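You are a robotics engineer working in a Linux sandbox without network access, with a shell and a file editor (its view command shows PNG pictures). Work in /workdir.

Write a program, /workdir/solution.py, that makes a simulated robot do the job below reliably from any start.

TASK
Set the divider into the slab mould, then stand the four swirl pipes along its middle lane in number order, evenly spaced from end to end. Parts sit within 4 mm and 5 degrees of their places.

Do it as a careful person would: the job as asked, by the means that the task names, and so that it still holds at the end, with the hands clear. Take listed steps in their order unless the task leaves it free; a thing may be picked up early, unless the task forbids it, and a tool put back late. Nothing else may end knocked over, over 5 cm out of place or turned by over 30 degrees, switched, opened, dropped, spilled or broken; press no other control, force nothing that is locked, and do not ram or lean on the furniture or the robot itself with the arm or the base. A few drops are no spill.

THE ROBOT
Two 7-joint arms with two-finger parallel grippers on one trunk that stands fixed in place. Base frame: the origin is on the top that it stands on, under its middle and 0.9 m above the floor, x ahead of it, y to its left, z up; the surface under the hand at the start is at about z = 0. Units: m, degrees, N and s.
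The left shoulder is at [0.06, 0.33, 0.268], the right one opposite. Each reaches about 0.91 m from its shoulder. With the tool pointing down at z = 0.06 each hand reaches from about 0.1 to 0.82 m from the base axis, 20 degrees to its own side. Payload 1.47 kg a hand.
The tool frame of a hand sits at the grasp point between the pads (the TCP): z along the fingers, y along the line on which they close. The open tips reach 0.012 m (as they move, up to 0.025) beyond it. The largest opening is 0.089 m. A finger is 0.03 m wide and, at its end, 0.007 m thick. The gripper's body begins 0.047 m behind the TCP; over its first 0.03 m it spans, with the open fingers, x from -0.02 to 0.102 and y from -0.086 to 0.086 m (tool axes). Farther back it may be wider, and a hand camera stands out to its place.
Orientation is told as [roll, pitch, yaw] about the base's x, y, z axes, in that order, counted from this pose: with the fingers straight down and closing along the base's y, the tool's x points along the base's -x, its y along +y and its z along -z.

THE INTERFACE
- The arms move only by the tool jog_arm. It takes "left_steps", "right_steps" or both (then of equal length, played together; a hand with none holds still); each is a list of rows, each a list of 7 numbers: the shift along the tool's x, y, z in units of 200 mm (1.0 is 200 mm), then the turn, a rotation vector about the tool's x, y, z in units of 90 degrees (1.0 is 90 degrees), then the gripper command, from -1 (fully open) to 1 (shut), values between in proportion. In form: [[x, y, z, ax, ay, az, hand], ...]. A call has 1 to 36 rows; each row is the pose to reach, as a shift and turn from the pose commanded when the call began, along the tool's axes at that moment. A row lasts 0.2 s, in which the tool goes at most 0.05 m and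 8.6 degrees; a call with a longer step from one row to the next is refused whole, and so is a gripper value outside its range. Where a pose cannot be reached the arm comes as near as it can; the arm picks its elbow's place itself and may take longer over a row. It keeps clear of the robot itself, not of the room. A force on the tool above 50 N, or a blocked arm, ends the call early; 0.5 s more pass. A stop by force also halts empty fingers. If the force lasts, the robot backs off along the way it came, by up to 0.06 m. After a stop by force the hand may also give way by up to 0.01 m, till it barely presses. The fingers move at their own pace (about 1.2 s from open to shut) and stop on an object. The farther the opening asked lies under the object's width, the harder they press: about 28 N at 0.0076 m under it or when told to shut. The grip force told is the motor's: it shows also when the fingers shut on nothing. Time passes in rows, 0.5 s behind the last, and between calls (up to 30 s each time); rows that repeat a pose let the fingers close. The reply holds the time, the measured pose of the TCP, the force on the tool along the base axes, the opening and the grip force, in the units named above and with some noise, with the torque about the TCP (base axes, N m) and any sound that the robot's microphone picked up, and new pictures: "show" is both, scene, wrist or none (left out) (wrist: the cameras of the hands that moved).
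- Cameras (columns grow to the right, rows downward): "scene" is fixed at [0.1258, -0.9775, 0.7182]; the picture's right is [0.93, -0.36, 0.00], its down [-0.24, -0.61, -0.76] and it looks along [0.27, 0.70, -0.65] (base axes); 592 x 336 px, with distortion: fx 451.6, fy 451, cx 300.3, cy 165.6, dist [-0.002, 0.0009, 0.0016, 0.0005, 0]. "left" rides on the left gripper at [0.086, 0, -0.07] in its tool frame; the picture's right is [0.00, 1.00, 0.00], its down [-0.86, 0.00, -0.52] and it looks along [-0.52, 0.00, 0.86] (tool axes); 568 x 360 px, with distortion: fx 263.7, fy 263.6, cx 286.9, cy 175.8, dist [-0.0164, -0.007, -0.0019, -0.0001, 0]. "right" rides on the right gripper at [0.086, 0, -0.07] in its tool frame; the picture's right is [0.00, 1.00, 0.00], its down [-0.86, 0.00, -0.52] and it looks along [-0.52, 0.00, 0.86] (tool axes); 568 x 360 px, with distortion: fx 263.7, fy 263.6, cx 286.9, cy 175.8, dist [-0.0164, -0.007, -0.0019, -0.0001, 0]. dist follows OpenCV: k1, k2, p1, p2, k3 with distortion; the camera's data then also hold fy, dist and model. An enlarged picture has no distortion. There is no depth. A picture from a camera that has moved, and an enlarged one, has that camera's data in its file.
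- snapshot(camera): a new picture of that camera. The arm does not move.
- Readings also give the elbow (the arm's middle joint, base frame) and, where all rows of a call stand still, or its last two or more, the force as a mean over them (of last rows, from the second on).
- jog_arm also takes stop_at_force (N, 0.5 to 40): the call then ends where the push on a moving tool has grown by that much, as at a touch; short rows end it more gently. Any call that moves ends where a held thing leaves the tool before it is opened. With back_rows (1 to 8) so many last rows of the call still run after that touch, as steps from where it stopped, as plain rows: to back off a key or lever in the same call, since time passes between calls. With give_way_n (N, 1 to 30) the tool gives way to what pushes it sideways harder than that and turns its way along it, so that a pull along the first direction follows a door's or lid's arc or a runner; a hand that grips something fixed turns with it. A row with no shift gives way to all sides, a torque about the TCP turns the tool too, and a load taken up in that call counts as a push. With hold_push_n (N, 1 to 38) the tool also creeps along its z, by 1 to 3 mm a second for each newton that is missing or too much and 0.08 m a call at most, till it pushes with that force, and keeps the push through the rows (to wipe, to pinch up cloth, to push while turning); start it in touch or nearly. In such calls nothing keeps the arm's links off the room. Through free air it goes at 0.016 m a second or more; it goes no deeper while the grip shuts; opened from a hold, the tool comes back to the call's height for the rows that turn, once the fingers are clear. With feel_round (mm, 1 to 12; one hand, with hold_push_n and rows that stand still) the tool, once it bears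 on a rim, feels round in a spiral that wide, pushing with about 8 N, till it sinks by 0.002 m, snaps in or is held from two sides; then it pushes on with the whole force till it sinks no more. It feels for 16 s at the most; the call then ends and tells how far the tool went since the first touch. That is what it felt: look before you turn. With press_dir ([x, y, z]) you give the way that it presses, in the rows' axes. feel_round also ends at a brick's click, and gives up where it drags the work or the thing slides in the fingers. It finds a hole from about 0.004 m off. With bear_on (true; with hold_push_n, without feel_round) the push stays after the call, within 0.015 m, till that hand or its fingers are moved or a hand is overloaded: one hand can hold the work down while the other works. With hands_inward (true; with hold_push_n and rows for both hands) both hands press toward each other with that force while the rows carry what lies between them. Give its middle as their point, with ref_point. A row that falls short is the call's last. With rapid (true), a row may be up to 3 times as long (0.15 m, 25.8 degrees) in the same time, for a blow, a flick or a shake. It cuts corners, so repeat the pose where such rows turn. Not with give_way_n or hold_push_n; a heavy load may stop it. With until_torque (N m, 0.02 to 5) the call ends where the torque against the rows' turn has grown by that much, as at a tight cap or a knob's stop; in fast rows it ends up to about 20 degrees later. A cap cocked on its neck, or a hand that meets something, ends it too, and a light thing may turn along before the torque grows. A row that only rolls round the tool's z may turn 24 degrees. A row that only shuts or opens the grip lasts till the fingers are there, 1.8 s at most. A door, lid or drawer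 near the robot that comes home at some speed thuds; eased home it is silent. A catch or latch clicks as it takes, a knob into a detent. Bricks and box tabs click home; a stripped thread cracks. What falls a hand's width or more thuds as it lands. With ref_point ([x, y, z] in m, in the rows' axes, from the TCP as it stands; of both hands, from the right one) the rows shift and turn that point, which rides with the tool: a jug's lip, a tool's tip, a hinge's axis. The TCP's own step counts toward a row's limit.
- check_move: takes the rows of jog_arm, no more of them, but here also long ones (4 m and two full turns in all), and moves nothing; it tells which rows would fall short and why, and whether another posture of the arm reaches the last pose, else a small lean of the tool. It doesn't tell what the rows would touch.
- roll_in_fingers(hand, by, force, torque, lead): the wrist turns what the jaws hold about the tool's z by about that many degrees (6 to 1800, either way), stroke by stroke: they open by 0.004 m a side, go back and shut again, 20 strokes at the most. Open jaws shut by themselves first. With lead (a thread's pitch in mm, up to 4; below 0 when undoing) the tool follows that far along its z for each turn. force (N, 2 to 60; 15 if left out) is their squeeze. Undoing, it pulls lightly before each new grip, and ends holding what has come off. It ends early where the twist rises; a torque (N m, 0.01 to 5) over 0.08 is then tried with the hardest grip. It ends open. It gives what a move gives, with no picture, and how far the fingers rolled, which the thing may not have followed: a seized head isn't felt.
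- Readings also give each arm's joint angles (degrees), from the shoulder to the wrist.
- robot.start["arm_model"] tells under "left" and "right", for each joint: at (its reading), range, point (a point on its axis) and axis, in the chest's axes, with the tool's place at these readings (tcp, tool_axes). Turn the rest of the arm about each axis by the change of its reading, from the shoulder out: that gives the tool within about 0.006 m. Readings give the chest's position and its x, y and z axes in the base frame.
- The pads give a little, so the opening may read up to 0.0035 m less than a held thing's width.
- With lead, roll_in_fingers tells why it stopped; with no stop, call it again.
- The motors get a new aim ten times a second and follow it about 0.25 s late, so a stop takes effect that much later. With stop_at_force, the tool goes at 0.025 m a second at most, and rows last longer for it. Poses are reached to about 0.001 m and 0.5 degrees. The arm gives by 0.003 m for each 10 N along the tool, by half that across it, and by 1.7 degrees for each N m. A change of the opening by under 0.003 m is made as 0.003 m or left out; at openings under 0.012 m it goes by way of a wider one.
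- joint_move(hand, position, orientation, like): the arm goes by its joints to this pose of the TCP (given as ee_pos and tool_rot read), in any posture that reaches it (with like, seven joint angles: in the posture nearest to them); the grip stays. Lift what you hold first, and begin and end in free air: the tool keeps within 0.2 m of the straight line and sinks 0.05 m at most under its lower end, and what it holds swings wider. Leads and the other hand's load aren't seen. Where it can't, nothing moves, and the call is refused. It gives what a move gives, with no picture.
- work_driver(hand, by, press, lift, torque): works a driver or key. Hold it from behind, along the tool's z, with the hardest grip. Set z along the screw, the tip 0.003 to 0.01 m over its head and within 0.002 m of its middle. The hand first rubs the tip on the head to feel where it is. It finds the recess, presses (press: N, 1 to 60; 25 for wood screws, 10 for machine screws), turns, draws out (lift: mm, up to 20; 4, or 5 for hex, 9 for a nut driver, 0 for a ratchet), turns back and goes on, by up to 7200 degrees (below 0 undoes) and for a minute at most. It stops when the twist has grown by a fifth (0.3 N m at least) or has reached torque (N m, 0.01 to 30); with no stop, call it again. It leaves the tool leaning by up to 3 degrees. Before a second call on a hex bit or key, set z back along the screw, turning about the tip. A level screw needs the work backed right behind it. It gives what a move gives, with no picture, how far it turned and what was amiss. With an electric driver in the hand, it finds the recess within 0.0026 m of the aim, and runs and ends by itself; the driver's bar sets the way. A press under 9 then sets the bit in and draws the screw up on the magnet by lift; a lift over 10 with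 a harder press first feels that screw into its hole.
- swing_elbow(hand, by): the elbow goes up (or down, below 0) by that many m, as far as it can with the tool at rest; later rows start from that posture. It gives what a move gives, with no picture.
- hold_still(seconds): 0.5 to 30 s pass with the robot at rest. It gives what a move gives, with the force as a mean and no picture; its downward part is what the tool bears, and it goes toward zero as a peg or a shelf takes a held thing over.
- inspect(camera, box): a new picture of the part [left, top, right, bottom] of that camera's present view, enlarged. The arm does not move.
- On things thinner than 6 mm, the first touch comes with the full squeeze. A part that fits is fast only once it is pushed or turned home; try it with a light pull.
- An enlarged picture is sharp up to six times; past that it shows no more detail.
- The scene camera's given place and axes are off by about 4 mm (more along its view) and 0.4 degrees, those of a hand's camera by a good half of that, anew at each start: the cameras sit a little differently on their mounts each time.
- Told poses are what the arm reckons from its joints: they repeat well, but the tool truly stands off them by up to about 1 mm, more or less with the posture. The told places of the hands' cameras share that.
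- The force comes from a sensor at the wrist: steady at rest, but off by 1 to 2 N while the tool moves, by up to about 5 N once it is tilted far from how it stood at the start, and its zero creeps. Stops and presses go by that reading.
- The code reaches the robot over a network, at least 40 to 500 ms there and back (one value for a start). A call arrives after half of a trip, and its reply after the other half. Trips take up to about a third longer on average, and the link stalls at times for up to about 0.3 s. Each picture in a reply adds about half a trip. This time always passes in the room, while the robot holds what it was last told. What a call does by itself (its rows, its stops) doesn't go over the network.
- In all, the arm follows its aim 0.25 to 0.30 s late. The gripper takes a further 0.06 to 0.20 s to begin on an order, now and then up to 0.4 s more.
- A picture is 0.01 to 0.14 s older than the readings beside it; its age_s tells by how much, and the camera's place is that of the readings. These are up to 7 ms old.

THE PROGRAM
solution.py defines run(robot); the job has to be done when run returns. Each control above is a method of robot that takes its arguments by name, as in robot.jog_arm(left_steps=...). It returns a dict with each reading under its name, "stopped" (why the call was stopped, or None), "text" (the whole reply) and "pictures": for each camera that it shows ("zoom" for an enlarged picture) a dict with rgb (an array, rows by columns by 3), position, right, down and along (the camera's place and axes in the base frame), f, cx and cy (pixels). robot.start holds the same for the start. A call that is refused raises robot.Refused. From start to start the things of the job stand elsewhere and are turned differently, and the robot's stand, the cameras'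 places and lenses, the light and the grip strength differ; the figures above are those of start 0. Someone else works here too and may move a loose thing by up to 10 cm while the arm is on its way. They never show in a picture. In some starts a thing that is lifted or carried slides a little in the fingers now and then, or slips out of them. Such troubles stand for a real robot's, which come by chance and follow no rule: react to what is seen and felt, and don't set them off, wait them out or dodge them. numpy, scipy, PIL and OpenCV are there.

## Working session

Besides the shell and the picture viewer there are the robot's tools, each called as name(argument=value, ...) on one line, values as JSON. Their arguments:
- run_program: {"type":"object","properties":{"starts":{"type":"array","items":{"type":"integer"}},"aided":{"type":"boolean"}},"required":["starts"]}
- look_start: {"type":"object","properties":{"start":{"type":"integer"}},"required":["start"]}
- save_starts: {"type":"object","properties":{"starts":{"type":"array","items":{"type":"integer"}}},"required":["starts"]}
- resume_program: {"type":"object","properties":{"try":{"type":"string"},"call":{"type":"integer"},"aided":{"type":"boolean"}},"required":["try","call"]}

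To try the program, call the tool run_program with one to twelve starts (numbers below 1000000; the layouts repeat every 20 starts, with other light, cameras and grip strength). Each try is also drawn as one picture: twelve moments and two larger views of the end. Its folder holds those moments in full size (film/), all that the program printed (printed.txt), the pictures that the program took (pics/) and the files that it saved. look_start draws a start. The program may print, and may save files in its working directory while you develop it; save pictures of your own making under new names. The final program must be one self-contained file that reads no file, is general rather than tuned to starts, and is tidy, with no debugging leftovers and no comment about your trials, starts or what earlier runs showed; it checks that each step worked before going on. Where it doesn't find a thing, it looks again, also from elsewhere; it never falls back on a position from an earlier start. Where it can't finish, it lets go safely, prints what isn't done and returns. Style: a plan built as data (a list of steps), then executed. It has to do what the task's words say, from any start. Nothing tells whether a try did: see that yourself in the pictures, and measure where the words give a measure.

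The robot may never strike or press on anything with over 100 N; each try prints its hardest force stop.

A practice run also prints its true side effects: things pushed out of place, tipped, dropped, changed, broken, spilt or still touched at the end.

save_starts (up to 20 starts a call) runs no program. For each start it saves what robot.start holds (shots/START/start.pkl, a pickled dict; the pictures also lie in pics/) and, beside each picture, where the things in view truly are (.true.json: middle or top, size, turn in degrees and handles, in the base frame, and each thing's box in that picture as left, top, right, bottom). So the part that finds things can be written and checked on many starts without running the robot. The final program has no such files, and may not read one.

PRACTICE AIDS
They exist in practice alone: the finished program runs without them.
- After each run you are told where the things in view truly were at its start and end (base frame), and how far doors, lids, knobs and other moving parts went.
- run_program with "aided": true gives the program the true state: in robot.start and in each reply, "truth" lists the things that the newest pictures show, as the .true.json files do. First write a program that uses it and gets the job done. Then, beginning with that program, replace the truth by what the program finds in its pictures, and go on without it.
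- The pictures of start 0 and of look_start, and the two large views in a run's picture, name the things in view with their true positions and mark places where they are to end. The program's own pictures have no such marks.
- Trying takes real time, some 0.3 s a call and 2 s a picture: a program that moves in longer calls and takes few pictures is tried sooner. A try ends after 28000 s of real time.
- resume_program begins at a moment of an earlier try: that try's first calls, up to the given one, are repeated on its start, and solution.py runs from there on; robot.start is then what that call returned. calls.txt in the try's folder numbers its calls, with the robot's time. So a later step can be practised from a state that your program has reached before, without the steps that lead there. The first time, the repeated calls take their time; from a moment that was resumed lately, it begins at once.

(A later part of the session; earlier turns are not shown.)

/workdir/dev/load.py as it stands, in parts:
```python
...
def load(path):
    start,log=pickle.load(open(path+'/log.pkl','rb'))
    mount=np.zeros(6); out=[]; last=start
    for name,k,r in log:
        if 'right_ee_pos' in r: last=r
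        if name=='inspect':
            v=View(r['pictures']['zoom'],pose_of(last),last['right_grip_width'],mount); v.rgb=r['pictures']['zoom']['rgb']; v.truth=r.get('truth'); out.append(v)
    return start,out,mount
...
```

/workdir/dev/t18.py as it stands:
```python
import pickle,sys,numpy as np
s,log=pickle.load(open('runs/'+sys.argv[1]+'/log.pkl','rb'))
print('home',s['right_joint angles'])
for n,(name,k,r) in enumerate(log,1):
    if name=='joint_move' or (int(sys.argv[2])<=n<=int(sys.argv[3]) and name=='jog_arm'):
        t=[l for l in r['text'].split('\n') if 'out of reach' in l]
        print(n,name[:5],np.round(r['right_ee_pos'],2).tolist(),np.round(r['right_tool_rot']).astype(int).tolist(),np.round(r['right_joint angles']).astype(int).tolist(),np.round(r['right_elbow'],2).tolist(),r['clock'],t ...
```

run_program(starts=[101,102,103,104,105,106,107,108,109,110,111,112])

```text
start 101: the program ran to its end; ended at 822 s after 437 calls; force stops 0; side effects: none; picture: runs/017_start101/film.png
truly, at the start (base frame, m): mould divider middle [0.522, -0.565, 0.05], turned -90.0 degrees; swirl pipe middle [0.471, -0.38, 0.055], turned -96.0 degrees; swirl pipe middle [0.535, -0.389, 0.055], turned -100.0 degrees; swirl pipe middle [0.597, -0.302, 0.055], turned -87.0 degrees; swirl pipe middle [0.666, -0.304, 0.055], turned 74.0 degrees; spray head middle [0.265, -0.165, 0.149], slid to -0.0 (shut 0.0, open 0.007); silicone spatula middle [0.433, 0.092, 0.108], turned 130.0 degrees; alcohol spray middle [0.265, -0.165, 0.067], turned -90.0 degrees; lye jug middle [0.46, -0.228, 0.068], turned 110.0 degrees; slab mould middle [0.315, -0.45, 0.039], turned -90.0 degrees; mixing bowl middle [0.405, 0.146, 0.076], turned -41.0 degrees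; white work mat middle [0.524, 0.155, 0.001], turned -90.0 degrees; bamboo swirl stick middle [0.31, -0.665, 0.004], turned -2.0 degrees
truly, at the end (base frame, m): mould divider middle [0.316, -0.449, 0.061], turned -90.0 degrees; swirl pipe middle [0.316, -0.357, 0.066], turned -90.0 degrees; swirl pipe middle [0.315, -0.417, 0.066], turned -90.0 degrees; swirl pipe middle [0.315, -0.48, 0.066], turned -90.0 degrees; swirl pipe middle [0.316, -0.543, 0.066], turned -90.0 degrees; slab mould middle [0.315, -0.45, 0.039], turned -90.0 degrees; spray head middle [0.265, -0.165, 0.149], slid to -0.0 (shut 0.0, open 0.007); bamboo swirl stick middle [0.31, -0.665, 0.004], turned -2.0 degrees; lye jug middle [0.46, -0.228, 0.068], turned 110.0 degrees; silicone spatula middle [0.433, 0.092, 0.108], turned 130.0 degrees; alcohol spray middle [0.265, -0.165, 0.067], turned -90.0 degrees; mixing bowl middle [0.405, 0.146, 0.076], turned -41.0 degrees; white work mat middle [0.524, 0.155, 0.001], turned -90.0 degrees
truly, parts that move: spray head slides from 0 (shut) to 7 (open) mm: -0 at the start, -0 to -0 on the way, -0 at the end; dial turns from 0 (shut) to 355 (open) degrees: 0 at the start, 0 to 0 on the way, 0 at the end
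set the divider into the mould: it slipped out of the fingers
stand pipe 2 in the middle lane: it slipped out of the fingers
stand pipe 4 in the middle lane: it slipped out of the fingers
Done.
clock 820 cpu 36 calls 437

start 102: the program ran to its end; ended at 285 s after 214 calls; force stops 0; side effects: none; picture: runs/017_start102/film.png
truly, at the start (base frame, m): mould divider middle [0.472, -0.565, 0.05], turned -90.0 degrees; swirl pipe middle [0.419, -0.369, 0.055], turned -111.0 degrees; swirl pipe middle [0.487, -0.362, 0.055], turned -93.0 degrees; swirl pipe middle [0.55, -0.246, 0.055], turned -114.0 degrees; swirl pipe middle [0.619, -0.388, 0.055], turned -81.0 degrees; slab mould middle [0.265, -0.45, 0.039], turned -90.0 degrees; spray head middle [0.215, -0.165, 0.149], slid to -0.0 (shut 0.0, open 0.007); silicone spatula middle [0.383, 0.092, 0.108], turned 130.0 degrees; lye jug middle [0.41, -0.228, 0.068], turned 110.0 degrees; bamboo swirl stick middle [0.26, -0.665, 0.004], turned -2.0 degrees; alcohol spray middle [0.215, -0.165, 0.067], turned -90.0 degrees; mixing bowl middle [0.355, 0.146, 0.076], turned -41.0 degrees; white work mat middle [0.474, 0.155, 0.001], turned -90.0 degrees; mould lid middle [0.678, -0.585, 0.016], turned -90.0 degrees
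truly, at the end (base frame, m): mould divider middle [0.266, -0.449, 0.061], turned -90.0 degrees; swirl pipe middle [0.266, -0.358, 0.066], turned -91.0 degrees; swirl pipe middle [0.266, -0.419, 0.066], turned -92.0 degrees; swirl pipe middle [0.266, -0.48, 0.066], turned -91.0 degrees; swirl pipe middle [0.265, -0.542, 0.066], turned -90.0 degrees; slab mould middle [0.265, -0.45, 0.039], turned -90.0 degrees; spray head middle [0.215, -0.165, 0.149], slid to -0.0 (shut 0.0, open 0.007); lye jug middle [0.41, -0.228, 0.068], turned 110.0 degrees; bamboo swirl stick middle [0.26, -0.665, 0.004], turned -2.0 degrees; silicone spatula middle [0.383, 0.092, 0.108], turned 130.0 degrees; alcohol spray middle [0.215, -0.165, 0.067], turned -90.0 degrees; mixing bowl middle [0.355, 0.146, 0.076], turned -41.0 degrees; white work mat middle [0.474, 0.155, 0.001], turned -90.0 degrees; cup of gold colourant middle [0.362, 0.473, 0.029], turned -90.0 degrees
truly, parts that move: spray head slides from 0 (shut) to 7 (open) mm: -0 at the start, -0 to -0 on the way, -0 at the end; dial turns from 0 (shut) to 355 (open) degrees: 0 at the start, 0 to 0 on the way, 0 at the end
Done.
clock 285 cpu 20 calls 214

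start 103: the program ran to its end; ended at 311 s after 239 calls; force stops 0; side effects: none; picture: runs/017_start103/film.png
truly, at the start (base frame, m): mould divider middle [0.472, -0.615, 0.05], turned -90.0 degrees; swirl pipe middle [0.415, -0.422, 0.055], turned -69.0 degrees; swirl pipe middle [0.51, -0.443, 0.055], turned -89.0 degrees; swirl pipe middle [0.553, -0.362, 0.055], turned -165.0 degrees; swirl pipe middle [0.576, -0.287, 0.055], turned -20.0 degrees; silicone spatula middle [0.383, 0.042, 0.108], turned 130.0 degrees; spray head middle [0.215, -0.215, 0.149], slid to -0.0 (shut 0.0, open 0.007); slab mould middle [0.265, -0.5, 0.039], turned -90.0 degrees; lye jug middle [0.41, -0.278, 0.068], turned 110.0 degrees; mixing bowl middle [0.355, 0.096, 0.076], turned -41.0 degrees; alcohol spray middle [0.215, -0.215, 0.067], turned -90.0 degrees; bamboo swirl stick middle [0.26, -0.715, 0.004], turned -2.0 degrees; mould lid middle [0.678, -0.635, 0.016], turned -90.0 degrees; jar lid middle [0.65, -0.285, 0.007], turned -90.0 degrees; white work mat middle [0.475, 0.105, 0.001], turned -91.0 degrees; dial middle [0.735, -0.295, 0.048], turned to 0.0 degrees (shut 0.0, open 355.0)
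truly, at the end (base frame, m): mould divider middle [0.266, -0.5, 0.061], turned -90.0 degrees; swirl pipe middle [0.266, -0.409, 0.066], turned -91.0 degrees; swirl pipe middle [0.266, -0.47, 0.066], turned -90.0 degrees; swirl pipe middle [0.265, -0.53, 0.066], turned -91.0 degrees; swirl pipe middle [0.266, -0.593, 0.066], turned -91.0 degrees; slab mould middle [0.265, -0.5, 0.039], turned -90.0 degrees; spray head middle [0.215, -0.215, 0.149], slid to -0.0 (shut 0.0, open 0.007); bamboo swirl stick middle [0.26, -0.715, 0.004], turned -2.0 degrees; lye jug middle [0.41, -0.278, 0.068], turned 110.0 degrees; alcohol spray middle [0.215, -0.215, 0.067], turned -90.0 degrees; silicone spatula middle [0.383, 0.042, 0.108], turned 130.0 degrees; mixing bowl middle [0.355, 0.096, 0.076], turned -41.0 degrees; gold-taped pouring jug middle [0.23, 0.436, 0.058], turned -12.0 degrees; cup of gold colourant middle [0.362, 0.423, 0.029], turned -90.0 degrees; white work mat middle [0.475, 0.105, 0.001], turned -91.0 degrees
truly, parts that move: spray head slides from 0 (shut) to 7 (open) mm: -0 at the start, -0 to -0 on the way, -0 at the end; dial turns from 0 (shut) to 355 (open) degrees: 0 at the start, 0 to 0 on the way, 0 at the end
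set the divider into the mould: the divider is no longer where it was
Done.
clock 310 cpu 26 calls 239

start 104: the program ran to its end; ended at 583 s after 422 calls; force stops 0; side effects: none; picture: runs/017_start104/film.png
truly, at the start (base frame, m): mould divider middle [0.472, -0.565, 0.05], turned -90.0 degrees; swirl pipe middle [0.41, -0.397, 0.055], turned -74.0 degrees; swirl pipe middle [0.505, -0.382, 0.055], turned -102.0 degrees; swirl pipe middle [0.561, -0.293, 0.055], turned 72.0 degrees; swirl pipe middle [0.692, -0.396, 0.055], turned 138.0 degrees; spray head middle [0.215, -0.165, 0.149], slid to -0.0 (shut 0.0, open 0.007); silicone spatula middle [0.383, 0.092, 0.108], turned 130.0 degrees; slab mould middle [0.265, -0.45, 0.039], turned -90.0 degrees; lye jug middle [0.41, -0.228, 0.068], turned 110.0 degrees; alcohol spray middle [0.215, -0.165, 0.067], turned -90.0 degrees; mixing bowl middle [0.355, 0.146, 0.076], turned -41.0 degrees; bamboo swirl stick middle [0.26, -0.665, 0.004], turned -2.0 degrees; mould lid middle [0.678, -0.585, 0.016], turned -90.0 degrees; white work mat middle [0.474, 0.155, 0.001], turned -90.0 degrees
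truly, at the end (base frame, m): mould divider middle [0.264, -0.449, 0.061], turned -90.0 degrees; swirl pipe middle [0.265, -0.358, 0.066], turned -91.0 degrees; swirl pipe middle [0.264, -0.418, 0.066], turned -99.0 degrees; swirl pipe middle [0.265, -0.479, 0.066], turned -98.0 degrees; swirl pipe middle [0.265, -0.54, 0.066], turned -91.0 degrees; slab mould middle [0.265, -0.449, 0.039], turned -90.0 degrees; spray head middle [0.215, -0.165, 0.149], slid to -0.0 (shut 0.0, open 0.007); bamboo swirl stick middle [0.26, -0.665, 0.004], turned -2.0 degrees; lye jug middle [0.41, -0.228, 0.068], turned 110.0 degrees; silicone spatula middle [0.383, 0.092, 0.108], turned 130.0 degrees; alcohol spray middle [0.215, -0.165, 0.067], turned -90.0 degrees; mixing bowl middle [0.355, 0.146, 0.076], turned -41.0 degrees; white work mat middle [0.474, 0.155, 0.001], turned -90.0 degrees
truly, parts that move: spray head slides from 0 (shut) to 7 (open) mm: -0 at the start, -0 to -0 on the way, -0 at the end; dial turns from 0 (shut) to 355 (open) degrees: 0 at the start, 0 to 0 on the way, 0 at the end
set the divider into the mould: the divider does not go into its place
stand pipe 4 in the middle lane: it slipped out of the fingers
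stand pipe 4 in the middle lane: it slipped out of the fingers
Done.
clock 582 cpu 42 calls 422

start 105: the program ran to its end; ended at 319 s after 247 calls; force stops 0; side effects: none; picture: runs/017_start105/film.png
truly, at the start (base frame, m): mould divider middle [0.472, -0.565, 0.05], turned -90.0 degrees; swirl pipe middle [0.414, -0.391, 0.055], turned -83.0 degrees; swirl pipe middle [0.538, -0.384, 0.055], turned -89.0 degrees; swirl pipe middle [0.558, -0.294, 0.055], turned 83.0 degrees; swirl pipe middle [0.709, -0.376, 0.055], turned 3.0 degrees; silicone spatula middle [0.383, 0.092, 0.108], turned 130.0 degrees; spray head middle [0.215, -0.165, 0.149], slid to -0.0 (shut 0.0, open 0.007); lye jug middle [0.41, -0.228, 0.068], turned 110.0 degrees; mixing bowl middle [0.355, 0.146, 0.076], turned -41.0 degrees; alcohol spray middle [0.215, -0.165, 0.067], turned -90.0 degrees; slab mould middle [0.265, -0.45, 0.039], turned -90.0 degrees; white work mat middle [0.474, 0.155, 0.001], turned -90.0 degrees; bamboo swirl stick middle [0.26, -0.665, 0.004], turned -2.0 degrees; fragrance jar middle [0.622, 0.19, 0.046], turned -78.0 degrees; mould lid middle [0.678, -0.585, 0.016], turned -90.0 degrees
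truly, at the end (base frame, m): mould divider middle [0.265, -0.449, 0.061], turned -90.0 degrees; swirl pipe middle [0.264, -0.357, 0.066], turned -90.0 degrees; swirl pipe middle [0.265, -0.418, 0.066], turned -91.0 degrees; swirl pipe middle [0.265, -0.48, 0.066], turned -89.0 degrees; swirl pipe middle [0.265, -0.541, 0.066], turned -90.0 degrees; slab mould middle [0.265, -0.45, 0.039], turned -90.0 degrees; spray head middle [0.215, -0.165, 0.149], slid to -0.0 (shut 0.0, open 0.007); lye jug middle [0.41, -0.228, 0.068], turned 110.0 degrees; bamboo swirl stick middle [0.26, -0.665, 0.004], turned -2.0 degrees; silicone spatula middle [0.383, 0.092, 0.108], turned 130.0 degrees; alcohol spray middle [0.215, -0.165, 0.067], turned -90.0 degrees; mixing bowl middle [0.355, 0.146, 0.076], turned -41.0 degrees; white work mat middle [0.474, 0.155, 0.001], turned -90.0 degrees
truly, parts that move: spray head slides from 0 (shut) to 7 (open) mm: -0 at the start, -0 to -0 on the way, -0 at the end; dial turns from 0 (shut) to 355 (open) degrees: 0 at the start, 0 to 0 on the way, 0 at the end
Done.
clock 318 cpu 22 calls 247

start 106: the program ran to its end; ended at 319 s after 218 calls; force stops 0; side effects: none; picture: runs/017_start106/film.png
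truly, at the start (base frame, m): mould divider middle [0.522, -0.565, 0.05], turned -90.0 degrees; swirl pipe middle [0.468, -0.382, 0.055], turned -105.0 degrees; swirl pipe middle [0.537, -0.362, 0.055], turned -93.0 degrees; swirl pipe middle [0.612, -0.298, 0.055], turned -97.0 degrees; swirl pipe middle [0.704, -0.38, 0.055], turned 129.0 degrees; silicone spatula middle [0.433, 0.092, 0.108], turned 130.0 degrees; spray head middle [0.265, -0.165, 0.149], slid to -0.0 (shut 0.0, open 0.007); lye jug middle [0.46, -0.228, 0.068], turned 110.0 degrees; mixing bowl middle [0.405, 0.146, 0.076], turned -41.0 degrees; alcohol spray middle [0.265, -0.165, 0.067], turned -90.0 degrees; slab mould middle [0.315, -0.45, 0.039], turned -90.0 degrees; white work mat middle [0.525, 0.155, 0.001], turned -91.0 degrees; bamboo swirl stick middle [0.31, -0.665, 0.004], turned -2.0 degrees; fragrance jar middle [0.672, 0.19, 0.046], turned -78.0 degrees; jar lid middle [0.7, -0.235, 0.007], turned -90.0 degrees
truly, at the end (base frame, m): mould divider middle [0.316, -0.45, 0.061], turned -90.0 degrees; swirl pipe middle [0.316, -0.359, 0.066], turned -91.0 degrees; swirl pipe middle [0.317, -0.42, 0.066], turned -90.0 degrees; swirl pipe middle [0.315, -0.481, 0.066], turned -91.0 degrees; swirl pipe middle [0.316, -0.542, 0.066], turned -90.0 degrees; slab mould middle [0.315, -0.45, 0.039], turned -90.0 degrees; spray head middle [0.265, -0.165, 0.149], slid to -0.0 (shut 0.0, open 0.007); bamboo swirl stick middle [0.31, -0.665, 0.004], turned -2.0 degrees; lye jug middle [0.46, -0.228, 0.068], turned 110.0 degrees; silicone spatula middle [0.433, 0.092, 0.108], turned 130.0 degrees; alcohol spray middle [0.265, -0.165, 0.067], turned -90.0 degrees; mixing bowl middle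 [0.405, 0.146, 0.076], turned -41.0 degrees; white work mat middle [0.525, 0.155, 0.001], turned -91.0 degrees
truly, parts that move: spray head slides from 0 (shut) to 7 (open) mm: -0 at the start, -0 to -0 on the way, -0 at the end; dial turns from 0 (shut) to 355 (open) degrees: 0 at the start, 0 to 0 on the way, 0 at the end
Done.
clock 318 cpu 19 calls 218

start 107: the program ran to its end; ended at 1539 s after 1014 calls; force stops 0; side effects: none; picture: runs/017_start107/film.png
truly, at the start (base frame, m): mould divider middle [0.472, -0.565, 0.05], turned -90.0 degrees; swirl pipe middle [0.424, -0.382, 0.055], turned -92.0 degrees; swirl pipe middle [0.498, -0.4, 0.055], turned -84.0 degrees; swirl pipe middle [0.559, -0.242, 0.055], turned -61.0 degrees; swirl pipe middle [0.711, -0.373, 0.055], turned -153.0 degrees; spray head middle [0.215, -0.165, 0.149], slid to -0.0 (shut 0.0, open 0.007); silicone spatula middle [0.383, 0.092, 0.108], turned 130.0 degrees; slab mould middle [0.265, -0.45, 0.039], turned -90.0 degrees; alcohol spray middle [0.215, -0.165, 0.067], turned -90.0 degrees; mixing bowl middle [0.355, 0.146, 0.076], turned -41.0 degrees; lye jug middle [0.41, -0.228, 0.068], turned 110.0 degrees; bamboo swirl stick middle [0.26, -0.665, 0.004], turned -2.0 degrees; mould lid middle [0.678, -0.585, 0.016], turned -90.0 degrees; white work mat middle [0.474, 0.155, 0.001], turned -90.0 degrees
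truly, at the end (base frame, m): mould divider middle [0.266, -0.448, 0.061], turned -90.0 degrees; swirl pipe middle [0.266, -0.356, 0.066], turned 2.0 degrees; swirl pipe middle [0.27, -0.415, 0.066], turned -90.0 degrees; swirl pipe middle [0.266, -0.477, 0.066], turned -149.0 degrees; swirl pipe middle [0.266, -0.54, 0.066], turned -97.0 degrees; slab mould middle [0.265, -0.449, 0.039], turned -90.0 degrees; spray head middle [0.215, -0.165, 0.149], slid to -0.0 (shut 0.0, open 0.007); lye jug middle [0.41, -0.228, 0.068], turned 110.0 degrees; bamboo swirl stick middle [0.26, -0.665, 0.004], turned -2.0 degrees; silicone spatula middle [0.383, 0.092, 0.108], turned 130.0 degrees; alcohol spray middle [0.215, -0.165, 0.067], turned -90.0 degrees; mixing bowl middle [0.355, 0.146, 0.076], turned -41.0 degrees; white work mat middle [0.474, 0.155, 0.001], turned -90.0 degrees; cup of gold colourant middle [0.362, 0.473, 0.029], turned -90.0 degrees
truly, parts that move: spray head slides from 0 (shut) to 7 (open) mm: -0 at the start, -0 to -0 on the way, -0 at the end; dial turns from 0 (shut) to 355 (open) degrees: 0 at the start, 0 to 0 on the way, 0 at the end
ne: the hand does not reach the pipe
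stand pipe 2 in the middle lane: the hand does not reach the pipe
stand pipe 2 in the middle lane: it slipped out of the fingers
stand pipe 2 in the middle lane: it slipped out of the fingers
stand pipe 3 in the middle lane: it stands beside its place
stand pipe 3 in the middle lane: the hand does not reach the pipe
stand pipe 3 in the middle lane: it stands beside its place
stand pipe 3 in the middle lane: the hand does not reach the pipe
stand pipe 3 in the middle lane: the hand does not reach the pipe
stand pipe 3 in the middle lane: the hand does not reach the pipe
stand pipe 3 in the middle lane: the hand does not reach the pipe
stand pipe 3 in the middle lane: the hand does not reach the pipe
stand pipe 3 in the middle lane: the hand does not reach the pipe
stand pipe 3 in the middle lane: the hand does not reach the pipe
stand pipe 4 in the middle lane: the divider is not in the mould
stand pipe 4 in the middle lane: the divider is not in the mould
stand pipe 4 in the middle lane: the divider is not in the mould
stand pipe 4 in the middle lane: the divider is not in the mould
stand pipe 4 in the middle lane: the divider is not in the mould
stand pipe 4 in the middle lane: the divider is not in the mould
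stand pipe 4 in the middle lane: the divider is not in the mould
stand pipe 4 in the middle lane: the divider is not in the mould
stand pipe 4 in the middle lane: the divider is not in the mould
stand pipe 4 in the middle lane: the divider is not in the mould
set the divider into the mould: it seems out of place, but pipes stand in it
set the divider into the mould: it seems out of place, but pipes stand in it
set the divider into the mould: it seems out of place, but pipes stand in it
set the divider into the mould: it seems out of place, but pipes stand in it
set the divider into the mould: it seems out of place, but pipes stand in it
set the divider into the mould: it seems out of place, but pipes stand in it
set the divider into the mould: it seems out of place, but pipes stand in it
set the divider into the mould: it seems out of place, but pipes stand in it
set the divider into the mould: it seems out of place, but pipes stand in it
set the divider into the mould: it seems out of place, but pipes stand in it
Not done: set the divider into the mould; stand pipe 1 in the middle lane; stand pipe 2 in the middle lane; stand pipe 3 in the middle lane; stand pipe 4 in the middle lane
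clock 1539 cpu 130 calls 1014

start 108: the program ran to its end; ended at 286 s after 219 calls; force stops 0; side effects: none; picture: runs/017_start108/film.png
truly, at the start (base frame, m): mould divider middle [0.472, -0.565, 0.05], turned -90.0 degrees; swirl pipe middle [0.42, -0.355, 0.055], turned -97.0 degrees; swirl pipe middle [0.487, -0.398, 0.055], turned -87.0 degrees; swirl pipe middle [0.548, -0.294, 0.055], turned -55.0 degrees; swirl pipe middle [0.663, -0.361, 0.055], turned 25.0 degrees; silicone spatula middle [0.383, 0.092, 0.108], turned 130.0 degrees; slab mould middle [0.265, -0.45, 0.039], turned -90.0 degrees; lye jug middle [0.41, -0.228, 0.068], turned 110.0 degrees; mixing bowl middle [0.355, 0.146, 0.076], turned -41.0 degrees; alcohol spray middle [0.215, -0.165, 0.067], turned -90.0 degrees; bamboo swirl stick middle [0.26, -0.665, 0.004], turned -2.0 degrees; mould lid middle [0.678, -0.585, 0.016], turned -90.0 degrees; white work mat middle [0.474, 0.155, 0.001], turned -90.0 degrees; fragrance jar middle [0.622, 0.19, 0.046], turned -78.0 degrees
truly, at the end (base frame, m): mould divider middle [0.265, -0.449, 0.061], turned -90.0 degrees; swirl pipe middle [0.266, -0.357, 0.066], turned -36.0 degrees; swirl pipe middle [0.266, -0.418, 0.066], turned -97.0 degrees; swirl pipe middle [0.266, -0.48, 0.066], turned -91.0 degrees; swirl pipe middle [0.265, -0.543, 0.066], turned -91.0 degrees; slab mould middle [0.265, -0.45, 0.039], turned -90.0 degrees; spray head middle [0.215, -0.165, 0.149], slid to -0.0 (shut 0.0, open 0.007); bamboo swirl stick middle [0.26, -0.665, 0.004], turned -2.0 degrees; lye jug middle [0.41, -0.228, 0.068], turned 110.0 degrees; silicone spatula middle [0.383, 0.092, 0.108], turned 130.0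 degrees; alcohol spray middle [0.215, -0.165, 0.067], turned -90.0 degrees; mixing bowl middle [0.355, 0.146, 0.076], turned -41.0 degrees; white work mat middle [0.474, 0.155, 0.001], turned -90.0 degrees
truly, parts that move: dial turns from 0 (shut) to 355 (open) degrees: 0 at the start, 0 to 0 on the way, 0 at the end; spray head slides from 0 (shut) to 7 (open) mm: -0 at the start, -0 to -0 on the way, -0 at the end
Done.
clock 286 cpu 19 calls 219

start 109: the program ran to its end; ended at 316 s after 232 calls; force stops 0; side effects: none; picture: runs/017_start109/film.png
truly, at the start (base frame, m): mould divider middle [0.472, -0.565, 0.05], turned -90.0 degrees; swirl pipe middle [0.419, -0.349, 0.055], turned -96.0 degrees; swirl pipe middle [0.486, -0.394, 0.055], turned -93.0 degrees; swirl pipe middle [0.555, -0.336, 0.055], turned -67.0 degrees; swirl pipe middle [0.653, -0.363, 0.055], turned 52.0 degrees; silicone spatula middle [0.383, 0.092, 0.108], turned 130.0 degrees; spray head middle [0.215, -0.165, 0.149], slid to -0.0 (shut 0.0, open 0.007); lye jug middle [0.41, -0.228, 0.068], turned 110.0 degrees; slab mould middle [0.265, -0.45, 0.039], turned -90.0 degrees; alcohol spray middle [0.215, -0.165, 0.067], turned -90.0 degrees; mixing bowl middle [0.355, 0.146, 0.076], turned -41.0 degrees; bamboo swirl stick middle [0.26, -0.665, 0.004], turned -2.0 degrees; white work mat middle [0.475, 0.155, 0.001], turned -91.0 degrees; jar lid middle [0.65, -0.235, 0.007], turned -90.0 degrees; fragrance jar middle [0.622, 0.19, 0.046], turned -78.0 degrees
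truly, at the end (base frame, m): mould divider middle [0.265, -0.45, 0.061], turned -90.0 degrees; swirl pipe middle [0.265, -0.358, 0.066], turned -93.0 degrees; swirl pipe middle [0.265, -0.419, 0.066], turned -90.0 degrees; swirl pipe middle [0.265, -0.481, 0.066], turned -91.0 degrees; swirl pipe middle [0.265, -0.541, 0.066], turned -89.0 degrees; slab mould middle [0.265, -0.45, 0.039], turned -90.0 degrees; spray head middle [0.215, -0.165, 0.149], slid to -0.0 (shut 0.0, open 0.007); bamboo swirl stick middle [0.26, -0.665, 0.004], turned -2.0 degrees; lye jug middle [0.41, -0.228, 0.068], turned 110.0 degrees; silicone spatula middle [0.383, 0.092, 0.108], turned 130.0 degrees; alcohol spray middle [0.215, -0.165, 0.067], turned -90.0 degrees; mixing bowl middle [0.355, 0.146, 0.076], turned -41.0 degrees; white work mat middle [0.475, 0.155, 0.001], turned -91.0 degrees
truly, parts that move: spray head slides from 0 (shut) to 7 (open) mm: -0 at the start, -0 to -0 on the way, -0 at the end; dial turns from 0 (shut) to 355 (open) degrees: 0 at the start, 0 to 0 on the way, 0 at the end
Done.
clock 315 cpu 22 calls 232

start 110: the program ran to its end; ended at 282 s after 211 calls; force stops 0; side effects: none; picture: runs/017_start110/film.png
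truly, at the start (base frame, m): mould divider middle [0.472, -0.565, 0.05], turned -90.0 degrees; swirl pipe middle [0.426, -0.375, 0.055], turned -92.0 degrees; swirl pipe middle [0.487, -0.362, 0.055], turned -93.0 degrees; swirl pipe middle [0.562, -0.304, 0.055], turned -103.0 degrees; swirl pipe middle [0.58, -0.214, 0.055], turned -140.0 degrees; silicone spatula middle [0.383, 0.092, 0.108], turned 130.0 degrees; slab mould middle [0.265, -0.45, 0.039], turned -90.0 degrees; lye jug middle [0.41, -0.228, 0.068], turned 110.0 degrees; mixing bowl middle [0.355, 0.146, 0.076], turned -41.0 degrees; white work mat middle [0.475, 0.155, 0.001], turned -91.0 degrees; bamboo swirl stick middle [0.26, -0.665, 0.004], turned -2.0 degrees; fragrance jar middle [0.622, 0.19, 0.046], turned -78.0 degrees; jar lid middle [0.65, -0.235, 0.007], turned -90.0 degrees
truly, at the end (base frame, m): mould divider middle [0.265, -0.45, 0.061], turned -90.0 degrees; swirl pipe middle [0.266, -0.359, 0.066], turned -91.0 degrees; swirl pipe middle [0.266, -0.42, 0.066], turned -90.0 degrees; swirl pipe middle [0.266, -0.481, 0.066], turned -90.0 degrees; swirl pipe middle [0.265, -0.543, 0.066], turned -91.0 degrees; slab mould middle [0.265, -0.45, 0.039], turned -90.0 degrees; spray head middle [0.215, -0.165, 0.149], slid to -0.0 (shut 0.0, open 0.007); bamboo swirl stick middle [0.26, -0.665, 0.004], turned -2.0 degrees; lye jug middle [0.41, -0.228, 0.068], turned 110.0 degrees; silicone spatula middle [0.383, 0.092, 0.108], turned 130.0 degrees; alcohol spray middle [0.215, -0.165, 0.067], turned -90.0 degrees; mixing bowl middle [0.355, 0.146, 0.076], turned -41.0 degrees; white work mat middle [0.475, 0.155, 0.001], turned -91.0 degrees
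truly, parts that move: dial turns from 0 (shut) to 355 (open) degrees: 0 at the start, 0 to 0 on the way, 0 at the end; spray head slides from 0 (shut) to 7 (open) mm: -0 at the start, -0 to -0 on the way, -0 at the end
Done.
clock 281 cpu 20 calls 211

start 111: the program ran to its end; ended at 380 s after 280 calls; force stops 0; side effects: none; picture: runs/017_start111/film.png
truly, at the start (base frame, m): mould divider middle [0.522, -0.615, 0.05], turned -90.0 degrees; swirl pipe middle [0.348, -0.298, 0.055], turned -73.0 degrees; swirl pipe middle [0.463, -0.439, 0.055], turned -92.0 degrees; swirl pipe middle [0.625, -0.432, 0.055], turned -80.0 degrees; swirl pipe middle [0.615, -0.258, 0.055], turned 133.0 degrees; silicone spatula middle [0.433, 0.042, 0.108], turned 130.0 degrees; mixing bowl middle [0.405, 0.096, 0.076], turned -41.0 degrees; spray head middle [0.265, -0.215, 0.149], slid to -0.0 (shut 0.0, open 0.007); white work mat middle [0.524, 0.105, 0.001], turned -90.0 degrees; lye jug middle [0.46, -0.278, 0.068], turned 110.0 degrees; slab mould middle [0.315, -0.5, 0.039], turned -90.0 degrees; fragrance jar middle [0.672, 0.14, 0.046], turned -78.0 degrees; alcohol spray middle [0.265, -0.215, 0.067], turned -90.0 degrees
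truly, at the end (base frame, m): mould divider middle [0.317, -0.5, 0.061], turned -90.0 degrees; swirl pipe middle [0.317, -0.408, 0.066], turned -142.0 degrees; swirl pipe middle [0.317, -0.469, 0.066], turned -91.0 degrees; swirl pipe middle [0.316, -0.531, 0.066], turned -91.0 degrees; swirl pipe middle [0.316, -0.593, 0.066], turned -90.0 degrees; slab mould middle [0.315, -0.5, 0.039], turned -90.0 degrees; spray head middle [0.265, -0.215, 0.149], slid to -0.0 (shut 0.0, open 0.007); bamboo swirl stick middle [0.31, -0.715, 0.004], turned -2.0 degrees; lye jug middle [0.46, -0.278, 0.068], turned 110.0 degrees; alcohol spray middle [0.265, -0.215, 0.067], turned -90.0 degrees; silicone spatula middle [0.433, 0.042, 0.108], turned 130.0 degrees; mixing bowl middle [0.405, 0.096, 0.076], turned -41.0 degrees
truly, parts that move: spray head slides from 0 (shut) to 7 (open) mm: -0 at the start, -0 to -0 on the way, -0 at the end; dial turns from 0 (shut) to 355 (open) degrees: 0 at the start, 0 to 0 on the way, 0 at the end
stand pipe 1 in the middle lane: it slipped out of the fingers
stand pipe 4 in the middle lane: it slipped out of the fingers
Done.
clock 380 cpu 23 calls 280

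start 112: the program ran to its end; ended at 326 s after 216 calls; force stops 0; side effects: none; picture: runs/017_start112/film.png
truly, at the start (base frame, m): mould divider middle [0.472, -0.615, 0.05], turned -90.0 degrees; swirl pipe middle [0.417, -0.41, 0.055], turned -105.0 degrees; swirl pipe middle [0.489, -0.429, 0.055], turned -176.0 degrees; swirl pipe middle [0.549, -0.4, 0.055], turned -84.0 degrees; swirl pipe middle [0.57, -0.296, 0.055], turned -93.0 degrees; silicone spatula middle [0.383, 0.042, 0.108], turned 130.0 degrees; spray head middle [0.215, -0.215, 0.149], slid to -0.0 (shut 0.0, open 0.007); lye jug middle [0.41, -0.278, 0.068], turned 110.0 degrees; slab mould middle [0.265, -0.5, 0.039], turned -90.0 degrees; mixing bowl middle [0.355, 0.096, 0.076], turned -41.0 degrees; alcohol spray middle [0.215, -0.215, 0.067], turned -90.0 degrees; white work mat middle [0.474, 0.105, 0.001], turned -90.0 degrees
truly, at the end (base frame, m): mould divider middle [0.266, -0.501, 0.061], turned -90.0 degrees; swirl pipe middle [0.265, -0.409, 0.066], turned -90.0 degrees; swirl pipe middle [0.266, -0.469, 0.066], turned -90.0 degrees; swirl pipe middle [0.265, -0.531, 0.066], turned -91.0 degrees; swirl pipe middle [0.265, -0.592, 0.066], turned -92.0 degrees; slab mould middle [0.265, -0.5, 0.039], turned -90.0 degrees; spray head middle [0.215, -0.215, 0.149], slid to -0.0 (shut 0.0, open 0.007); bamboo swirl stick middle [0.26, -0.715, 0.004], turned -2.0 degrees; lye jug middle [0.41, -0.278, 0.068], turned 110.0 degrees; alcohol spray middle [0.215, -0.215, 0.067], turned -90.0 degrees; silicone spatula middle [0.383, 0.042, 0.108], turned 130.0 degrees; mixing bowl middle [0.355, 0.096, 0.076], turned -41.0 degrees; gold-taped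 pouring jug middle [0.23, 0.436, 0.058], turned -12.0 degrees; cup of gold colourant middle [0.362, 0.423, 0.029], turned -90.0 degrees; white work mat middle [0.474, 0.105, 0.001], turned -90.0 degrees
truly, parts that move: spray head slides from 0 (shut) to 7 (open) mm: -0 at the start, -0 to -0 on the way, -0 at the end; dial turns from 0 (shut) to 355 (open) degrees: 0 at the start, 0 to 0 on the way, 0 at the end
Done.
clock 325 cpu 20 calls 216
```

```bash
cd /workdir && head -30 runs/017_start107/printed.txt | cut -c1-110 | uniq -c; sed 's/  */ /g' runs/017_start107/trace.txt | grep -v "find_pipes<\|search<\|survey<\| read \|walk_round\|locate $\|locate mould\|locate divider" | cut -c1-135 | head -90
```

```text
      4 stand pipe 1 in the middle lane: the hand does not reach the pipe
      1 stand pipe 1 in the middle lane: it stands beside its place
      2 stand pipe 1 in the middle lane: the hand does not reach the pipe
      1 stand pipe 1 in the middle lane: the hand touched something on its way down
      2 stand pipe 1 in the middle lane: the hand does not reach the pipe
      4 stand pipe 2 in the middle lane: the hand does not reach the pipe
      1 stand pipe 2 in the middle lane: it stands beside its place
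      3 stand pipe 2 in the middle lane: the hand does not reach the pipe
      2 stand pipe 2 in the middle lane: it slipped out of the fingers
      1 stand pipe 3 in the middle lane: it stands beside its place
      1 stand pipe 3 in the middle lane: the hand does not reach the pipe
      1 stand pipe 3 in the middle lane: it stands beside its place
      7 stand pipe 3 in the middle lane: the hand does not reach the pipe
[ 30 71.7] pick divider 
[ 32 73.3] fit confirm<pick divider [ 0.4733 -0.5705 0.05 ] sup 0.76 moved 6.8 
[ 34 77.1] fit confirm<pick divider [ 0.4735 -0.5674 0.046 ] sup 0.95 moved 5.1 
[ 36 82.8] put mould 
[ 39 86.5] fit watch<carry divider [ 0.4747 -0.5682 0.2057] sup 0.88 moved 1.7 
[ 43 93.1] fit watch<line_up divider [ 0.2664 -0.4498 0.1382] sup 0.89 moved 0.2 
[ 43 93.1] fit watch<line_up mould [ 0.2669 -0.4495 0.0341] sup 0.74 moved 0.4 
[ 44 95.2] STOP stopped in row 2 (right hand): the force on the tool changed by as muc [0.2648, -0.4497, 0.1406] [0.0, -0.2, -2.4]
[ 46 95.2] fit watch<line_up divider [ 0.2668 -0.4493 0.1227] sup 0.91 moved 0.5 
[ 50 97.7] fit watch<line_up divider [ 0.2663 -0.4492 0.1383] sup 0.89 moved 0.3 
[ 50 97.7] fit watch<line_up mould [ 0.2667 -0.4495 0.0341] sup 0.83 moved 0.2 
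[ 53 102.0] fit watch<line_up divider [ 0.2663 -0.4493 0.0601] sup 0.84 moved 0.3 
[ 54 103.6] STOP stopped in row 1 (right hand): the force on the tool changed by as muc [0.2646, -0.4494, 0.0753] [0.0, -0.4, -1.8]
[ 54 103.6] let_go 
[ 60 110.0] pipe_numbered 1
[ 60 110.0] find_pipes
[ 63 112.8] fit confirm<find_pipes pipe [ 0.7096 -0.3724 0.055 ] sup 0.85 moved 0.1 
[ 64 112.8] fit confirm<find_pipes pipe [ 0.5601 -0.2433 0.055 ] sup 0.82 moved 0.3 
[ 65 112.8] fit confirm<find_pipes pipe [ 0.4997 -0.3999 0.055 ] sup 0.99 moved 0.4 
[ 66 112.8] fit confirm<find_pipes pipe [ 0.426 -0.3812 0.055 ] sup 0.88 moved 0.3 
[ 83 146.7] pick pipe 
[ 86 151.9] fit confirm<pick pipe [ 0.4254 -0.3811 0.0507] sup 0.97 moved 6.1 
[ 88 155.3] fit confirm<pick pipe [ 0.4258 -0.3815 0.0505] sup 0.95 moved 0.6 
[ 89 157.3] recover
[ 91 161.8] pipe_numbered 1
[ 91 161.8] find_pipes
[ 94 163.8] fit confirm<find_pipes pipe [ 0.709 -0.3725 0.055 ] sup 0.86 moved 0.1 
[ 95 163.8] fit confirm<find_pipes pipe [ 0.4993 -0.4 0.055 ] sup 0.99 moved 0.5 
[ 96 163.8] fit confirm<find_pipes pipe [ 0.4256 -0.3812 0.055 ] sup 0.86 moved 0.5 
[ 97 163.8] fit confirm<find_pipes pipe [ 0.2398 -0.1819 0.055 ] sup 0.48 moved 0.4 
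[ 98 163.8] fit confirm<find_pipes pipe [ 0.6097 -0.2623 0.055 ] sup 0.22 moved 0.5 
[ 99 163.8] fit confirm<find_pipes pipe [ 0.2553 -0.1932 0.055 ] sup 0.25 moved 1.4 
[100 163.8] fit confirm<find_pipes pipe [ 0.7435 -0.4951 0.021 ] lying -90 sup 0.34 moved 3.0 
[101 163.8] fit confirm<find_pipes pipe [ 0.6263 -0.4612 0.021 ] lying -179 sup 0.41 moved 1.6 
[112 188.6] fit confirm<find_pipes pipe [ 0.5575 -0.2433 0.055 ] sup 0.87 moved 0.8 
[128 221.0] pick pipe 
[130 224.9] fit confirm<pick pipe [ 0.4242 -0.3829 0.055 ] sup 0.77 moved 4.7 
[132 228.1] fit confirm<pick pipe [ 0.4256 -0.382 0.0511] sup 0.93 moved 4.2 
[133 230.2] recover
[135 234.6] pipe_numbered 1
[135 234.6] find_pipes
[138 237.2] fit confirm<find_pipes pipe [ 0.7092 -0.3727 0.055 ] sup 0.86 moved 0.5 
[139 237.2] fit confirm<find_pipes pipe [ 0.4994 -0.4002 0.055 ] sup 0.99 moved 0.4 
[140 237.2] fit confirm<find_pipes pipe [ 0.4257 -0.3814 0.055 ] sup 0.89 moved 0.3 
[141 237.2] fit confirm<find_pipes pipe [ 0.2399 -0.1821 0.055 ] sup 0.48 moved 0.3 
[142 237.2] fit confirm<find_pipes pipe [ 0.7064 -0.2616 0.055 ] sup 0.34 moved 1.0 
[143 237.2] fit confirm<find_pipes pipe [ 0.7437 -0.4921 0.021 ] lying -90 sup 0.32 moved 0.9 
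[144 237.2] fit confirm<find_pipes pipe [ 0.7418 -0.3775 0.021 ] lying -9 sup 0.23 moved 4.6 
[145 237.2] fit confirm<find_pipes pipe [ 0.6269 -0.4614 0.021 ] lying -179 sup 0.39 moved 1.6 
[156 262.0] fit confirm<find_pipes pipe [ 0.5577 -0.2433 0.055 ] sup 0.88 moved 0.6 
[172 294.3] pick pipe 
[174 298.2] fit confirm<pick pipe [ 0.4268 -0.3825 0.055 ] sup 0.87 moved 6.2 
[176 301.5] fit confirm<pick pipe [ 0.4253 -0.3814 0.0507] sup 0.95 moved 4.7 
[177 303.5] recover
[179 307.9] pipe_numbered 1
[179 307.9] find_pipes
[182 310.4] fit confirm<find_pipes pipe [ 0.7087 -0.3728 0.055 ] sup 0.89 moved 0.2 
[183 310.4] fit confirm<find_pipes pipe [ 0.4991 -0.4001 0.055 ] sup 0.99 moved 0.5 
[184 310.4] fit confirm<find_pipes pipe [ 0.4254 -0.3813 0.055 ] sup 0.86 moved 0.5 
[185 310.4] fit confirm<find_pipes pipe [ 0.2396 -0.182 0.055 ] sup 0.47 moved 0.4 
[186 310.4] fit confirm<find_pipes pipe [ 0.6094 -0.2622 0.055 ] sup 0.24 moved 0.7 
[187 310.4] fit confirm<find_pipes pipe [ 0.2549 -0.1932 0.055 ] sup 0.27 moved 1.3 
[188 310.4] fit confirm<find_pipes pipe [ 0.6262 -0.4614 0.021 ] lying -179 sup 0.38 moved 1.7 
[189 310.4] fit confirm<find_pipes pipe [ 0.7432 -0.4955 0.021 ] lying -90 sup 0.31 moved 3.8 
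[190 310.4] fit confirm<find_pipes pipe [ 0.7403 -0.3773 0.021 ] lying -9 sup 0.22 moved 4.9 
[201 335.4] fit confirm<find_pipes pipe [ 0.5576 -0.2438 0.055 ] sup 0.88 moved 0.8 
[217 367.9] pick pipe 
[219 372.7] fit confirm<pick pipe [ 0.427 -0.3813 0.055 ] sup 0.79 moved 5.9 
[221 376.0] fit confirm<pick pipe [ 0.4251 -0.3815 0.0505] sup 0.96 moved 4.9 
[222 378.0] recover
[224 382.5] pipe_numbered 1
[224 382.5] find_pipes
[227 386.1] fit confirm<find_pipes pipe [ 0.7087 -0.3729 0.055 ] sup 0.89 moved 0.1 
[228 386.1] fit confirm<find_pipes pipe [ 0.4254 -0.3815 0.055 ] sup 0.85 moved 0.4 
[229 386.1] fit confirm<find_pipes pipe [ 0.4991 -0.4003 0.055 ] sup 0.99 moved 0.3 
[230 386.1] fit confirm<find_pipes pipe [ 0.2398 -0.1822 0.055 ] sup 0.47 moved 0.5 
[231 386.1] fit confirm<find_pipes pipe [ 0.609 -0.2624 0.055 ] sup 0.24 moved 1.2 
[232 386.1] fit confirm<find_pipes pipe [ 0.2549 -0.1933 0.055 ] sup 0.28 moved 1.2 
[233 386.1] fit confirm<find_pipes pipe [ 0.7431 -0.4956 0.021 ] lying -90 sup 0.37 moved 3.7 
[234 386.1] fit confirm<find_pipes pipe [ 0.6258 -0.4621 0.021 ] lying -180 sup 0.33 moved 1.6 
[235 386.1] fit confirm<find_pipes pipe [ 0.741 -0.3774 0.021 ] lying -8 sup 0.24 moved 5.5 
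[246 411.2] fit confirm<find_pipes pipe [ 0.5573 -0.2437 0.055 ] sup 0.90 moved 1.0 
[262 443.6] pick pipe 
[264 448.5] fit confirm<pick pipe [ 0.427 -0.3815 0.055 ] sup 0.84 moved 5.2 
[266 451.9] fit confirm<pick pipe [ 0.4251 -0.3815 0.0504] sup 0.95 moved 5.0 
[268 456.1] put divider 
[271 459.8] fit watch<carry pipe [ 0.4251 -0.3805 0.2102] sup 0.74 moved 0.9 
[271 459.8] fit watch<carry pipe [ 0.4251 -0.3805 0.2102] sup 0.74 moved 4.0 
[271 459.8] fit watch<carry pipe [ 0.4251 -0.3805 0.2102] sup 0.74 moved 7.9 
[271 459.8] fit watch<carry pipe [ 0.4233 -0.381 0.2012] sup 0.28 moved 3.4 
```

```bash
cd /workdir && sed 's/  */ /g' runs/017_start107/trace.txt | grep -v "search<" | cut -c1-135 | head -16; cat > dev/t19.py <<'E'
import pickle,glob,numpy as np,sys
for p in sorted(glob.glob('runs/'+sys.argv[1]+'*')):
    f=pickle.load(open(p+'/fits.pkl','rb')); m=f[-1][7]
    z=[x[4][2,3] for x in f if x[2]=='pipe' and x[1].startswith('confirm<pick') and x[5]>.7]
    sup=[x[5] for x in f if x[2]=='pipe' and x[1].startswith('confirm<pick') and x[5]>.7]
    print(p[5:],np.round(m[:3]*1000,1),np.round(np.degrees(m[3:]),2),'z',np.round(np.array(z[:6])*1000,1),'sup',np.round(sup[:6],2))
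E
python3 dev/t19.py 017; python3 dev/t18.py 017_start107 1 30 | cut -c1-130
```

```text
[ 11 26.1] fit survey<attempt mould [ 0.2705 -0.4543 0.0385] sup 0.44 moved 2.5 
[ 11 26.1] fit survey<attempt mould [ 0.2714 -0.4496 0.0385] sup 0.61 moved 3.3 
[ 11 26.1] fit survey<attempt mould [ 0.2659 -0.4495 0.0385] sup 0.41 moved 7.4 
[ 22 55.7] fit survey<attempt divider [ 0.4705 -0.5641 0.0439] sup 0.85 moved 6.0 
[ 22 55.7] fit survey<attempt divider [ 0.4736 -0.5629 0.0439] sup 0.63 moved 4.5 
[ 22 55.7] fit survey<attempt divider [ 0.4747 -0.5667 0.0439] sup 0.77 moved 1.2 
[ 22 55.7] locate mould
[ 24 61.3] fit confirm<locate mould [ 0.2665 -0.4497 0.0341] sup 0.89 moved 5.1 
[ 24 61.3] locate divider
[ 26 64.0] fit confirm<locate divider [ 0.4734 -0.5648 0.05 ] sup 0.38 moved 6.1 
[ 30 71.7] fit confirm<locate divider [ 0.4729 -0.5655 0.0455] sup 0.80 moved 4.6 
[ 30 71.7] pick divider 
[ 32 73.3] fit confirm<pick divider [ 0.4733 -0.5705 0.05 ] sup 0.76 moved 6.8 
[ 34 77.1] fit confirm<pick divider [ 0.4735 -0.5674 0.046 ] sup 0.95 moved 5.1 
[ 36 82.8] put mould 
[ 39 86.5] fit watch<carry divider [ 0.4747 -0.5682 0.2057] sup 0.88 moved 1.7 
017_start101 [ 1.  -1.3  2.5] [-0.    0.15 -0.12] z [-0. -0. -0. -0. 21. 21.] sup [0.89 0.96 0.97 0.94 1.   0.97]
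017_start102 [-0.5 -0.9  0.5] [-0.03 -0.24 -0.11] z [-0. -0. -0. -0. -0. -0.] sup [0.93 0.95 0.98 0.94 0.94 0.92]
017_start103 [ 0.1 -1.5  0.9] [-0.08 -0.19  0.32] z [0. 0. 0. 0. 0. 0.] sup [0.93 0.95 0.94 0.9  0.95 0.9 ]
017_start104 [ 0.7 -1.7 -3.4] [-0.42  0.05  0.11] z [-0. -0. -0. -0. -0. -0.] sup [0.82 0.71 0.82 0.77 0.84 0.82]
017_start105 [ 1.  -1.7 -2.9] [-0.16 -0.01 -0.02] z [-0. -0. -0. -0. -0. -0.] sup [0.82 0.79 0.82 0.85 0.84 0.85]
017_start106 [ 1.2 -0.5  1.2] [-0.3   0.06  0.08] z [-0. -0. -0. -0. -0. -0.] sup [0.92 0.92 0.97 0.94 0.97 0.95]
017_start107 [ 0.5  0.  -0. ] [-0.22  0.3   0.38] z [-4.3 -4.5 -0.  -3.9 -0.  -4.3] sup [0.97 0.95 0.77 0.93 0.87 0.95]
017_start108 [-1.9  1.5  0.1] [-0.42 -0.03 -0.1 ] z [-0. -0. -0. -0. -0. -0.] sup [0.88 0.82 0.97 0.94 0.88 0.83]
017_start109 [-1.6 -0.4 -3.1] [-0.17  0.1  -0.25] z [-0. -0. -0. -0. -0. -0.] sup [0.76 0.82 0.85 0.81 0.82 0.82]
017_start110 [-1.9 -2.1  1.4] [ 0.1   0.14 -0.16] z [ 0.  0.  0. -0.  0. -0.] sup [0.85 0.98 0.96 0.91 0.96 0.93]
017_start111 [ 1.6 -1.5 -2.1] [-0.2  -0.07  0.17] z [-0. -0. -0. -0. -0. -0.] sup [0.92 0.86 0.92 0.88 0.89 0.91]
017_start112 [-0.4 -1.7 -4.8] [ 0.16 -0.25  0.13] z [-0. -0.  0.  0. -0. -0.] sup [0.93 0.95 0.96 0.93 0.95 0.85]
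home [-64.6, -24.4, 27.9, 123.2, 11.5, 78.9, 138.9]
1 jog_a [0.38, -0.52, 0.32] [0, 0, 0] [-64, -24, 28, 123, 12, 79, 139] [0.05, -0.25, 0.55] 2.6 
2 jog_a [0.4, -0.55, 0.36] [0, 22, 90] [-50, -25, 23, 122, -10, 71, 64] [0.02, -0.25, 0.55] 6.5 
4 jog_a [0.48, -0.31, 0.36] [0, 22, 90] [-46, -15, 53, 106, -10, 86, 97] [0.06, -0.27, 0.56] 9.1 
6 jog_a [0.27, -0.45, 0.25] [0, 12, 90] [-37, -55, 13, 155, 0, 73, 62] [-0.1, -0.2, 0.48] 19.2 
8 jog_a [0.27, -0.45, 0.25] [0, 12, 180] [-10, -62, -19, 158, -13, 72, -18] [-0.18, -0.31, 0.45] 22.7 
10 jog_a [0.27, -0.45, 0.25] [0, 12, -90] [22, -61, -43, 145, -24, 88, -91] [-0.15, -0.45, 0.44] 26.1 
12 jog_a [0.48, -0.57, 0.25] [0, 12, -90] [75, -32, -93, 104, -21, 79, -103] [0.07, -0.5, 0.52] 28.7 
13 jog_a [0.43, -0.54, 0.31] [0, 6, 131] [14, -20, -37, 120, -15, 71, 31] [0.01, -0.38, 0.56] 33.3 
14 jog_a [0.38, -0.52, 0.36] [0, 0, 0] [-6, -22, -19, 116, -7, 85, 157] [-0.0, -0.34, 0.56] 37.7 
15 joint [0.38, -0.52, 0.36] [0, 0, 0] [-64, -24, 26, 116, 10, 86, 140] [0.05, -0.25, 0.56] 39.7 
16 jog_a [0.43, -0.54, 0.31] [0, 6, 139] [-43, -15, 13, 121, 2, 68, 10] [0.05, -0.3, 0.56] 44.4 
17 jog_a [0.48, -0.57, 0.25] [0, 12, -90] [-33, 6, -1, 105, 10, 76, -127] [0.13, -0.38, 0.55] 48.8 
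19 jog_a [0.48, -0.57, 0.25] [0, 12, 180] [-32, -6, 0, 123, 8, 54, -36] [0.08, -0.34, 0.56] 52.2 
21 jog_a [0.48, -0.57, 0.25] [0, 12, 90] [-35, -3, 10, 118, -12, 60, 70] [0.09, -0.34, 0.56] 55.7 
23 jog_a [0.27, -0.45, 0.25] [0, 12, 90] [-34, -56, 10, 156, -2, 74, 62] [-0.11, -0.2, 0.48] 61.3 
25 jog_a [0.47, -0.57, 0.25] [0, 12, 90] [-40, -4, 15, 119, -11, 60, 69] [0.09, -0.34, 0.56] 64.0 
27 jog_a [0.47, -0.51, 0.36] [0, 22, 90] [-36, -12, 20, 110, -18, 75, 78] [0.06, -0.31, 0.56] 66.1 
29 jog_a [0.47, -0.57, 0.25] [0, 12, 90] [-39, -4, 13, 119, -11, 60, 70] [0.09, -0.34, 0.56] 71.7 
77 joint [0.38, -0.52, 0.36] [0, 0, 0] [-64, -24, 26, 116, 10, 86, 140] [0.05, -0.25, 0.56] 140.0 
329 joint [0.38, -0.52, 0.36] [0, 0, 0] [-64, -23, 26, 115, 10, 86, 140] [0.05, -0.25, 0.56] 542.2 
373 joint [0.38, -0.52, 0.36] [0, 0, 0] [-64, -23, 26, 115, 10, 86, 140] [0.05, -0.25, 0.56] 607.9 
```

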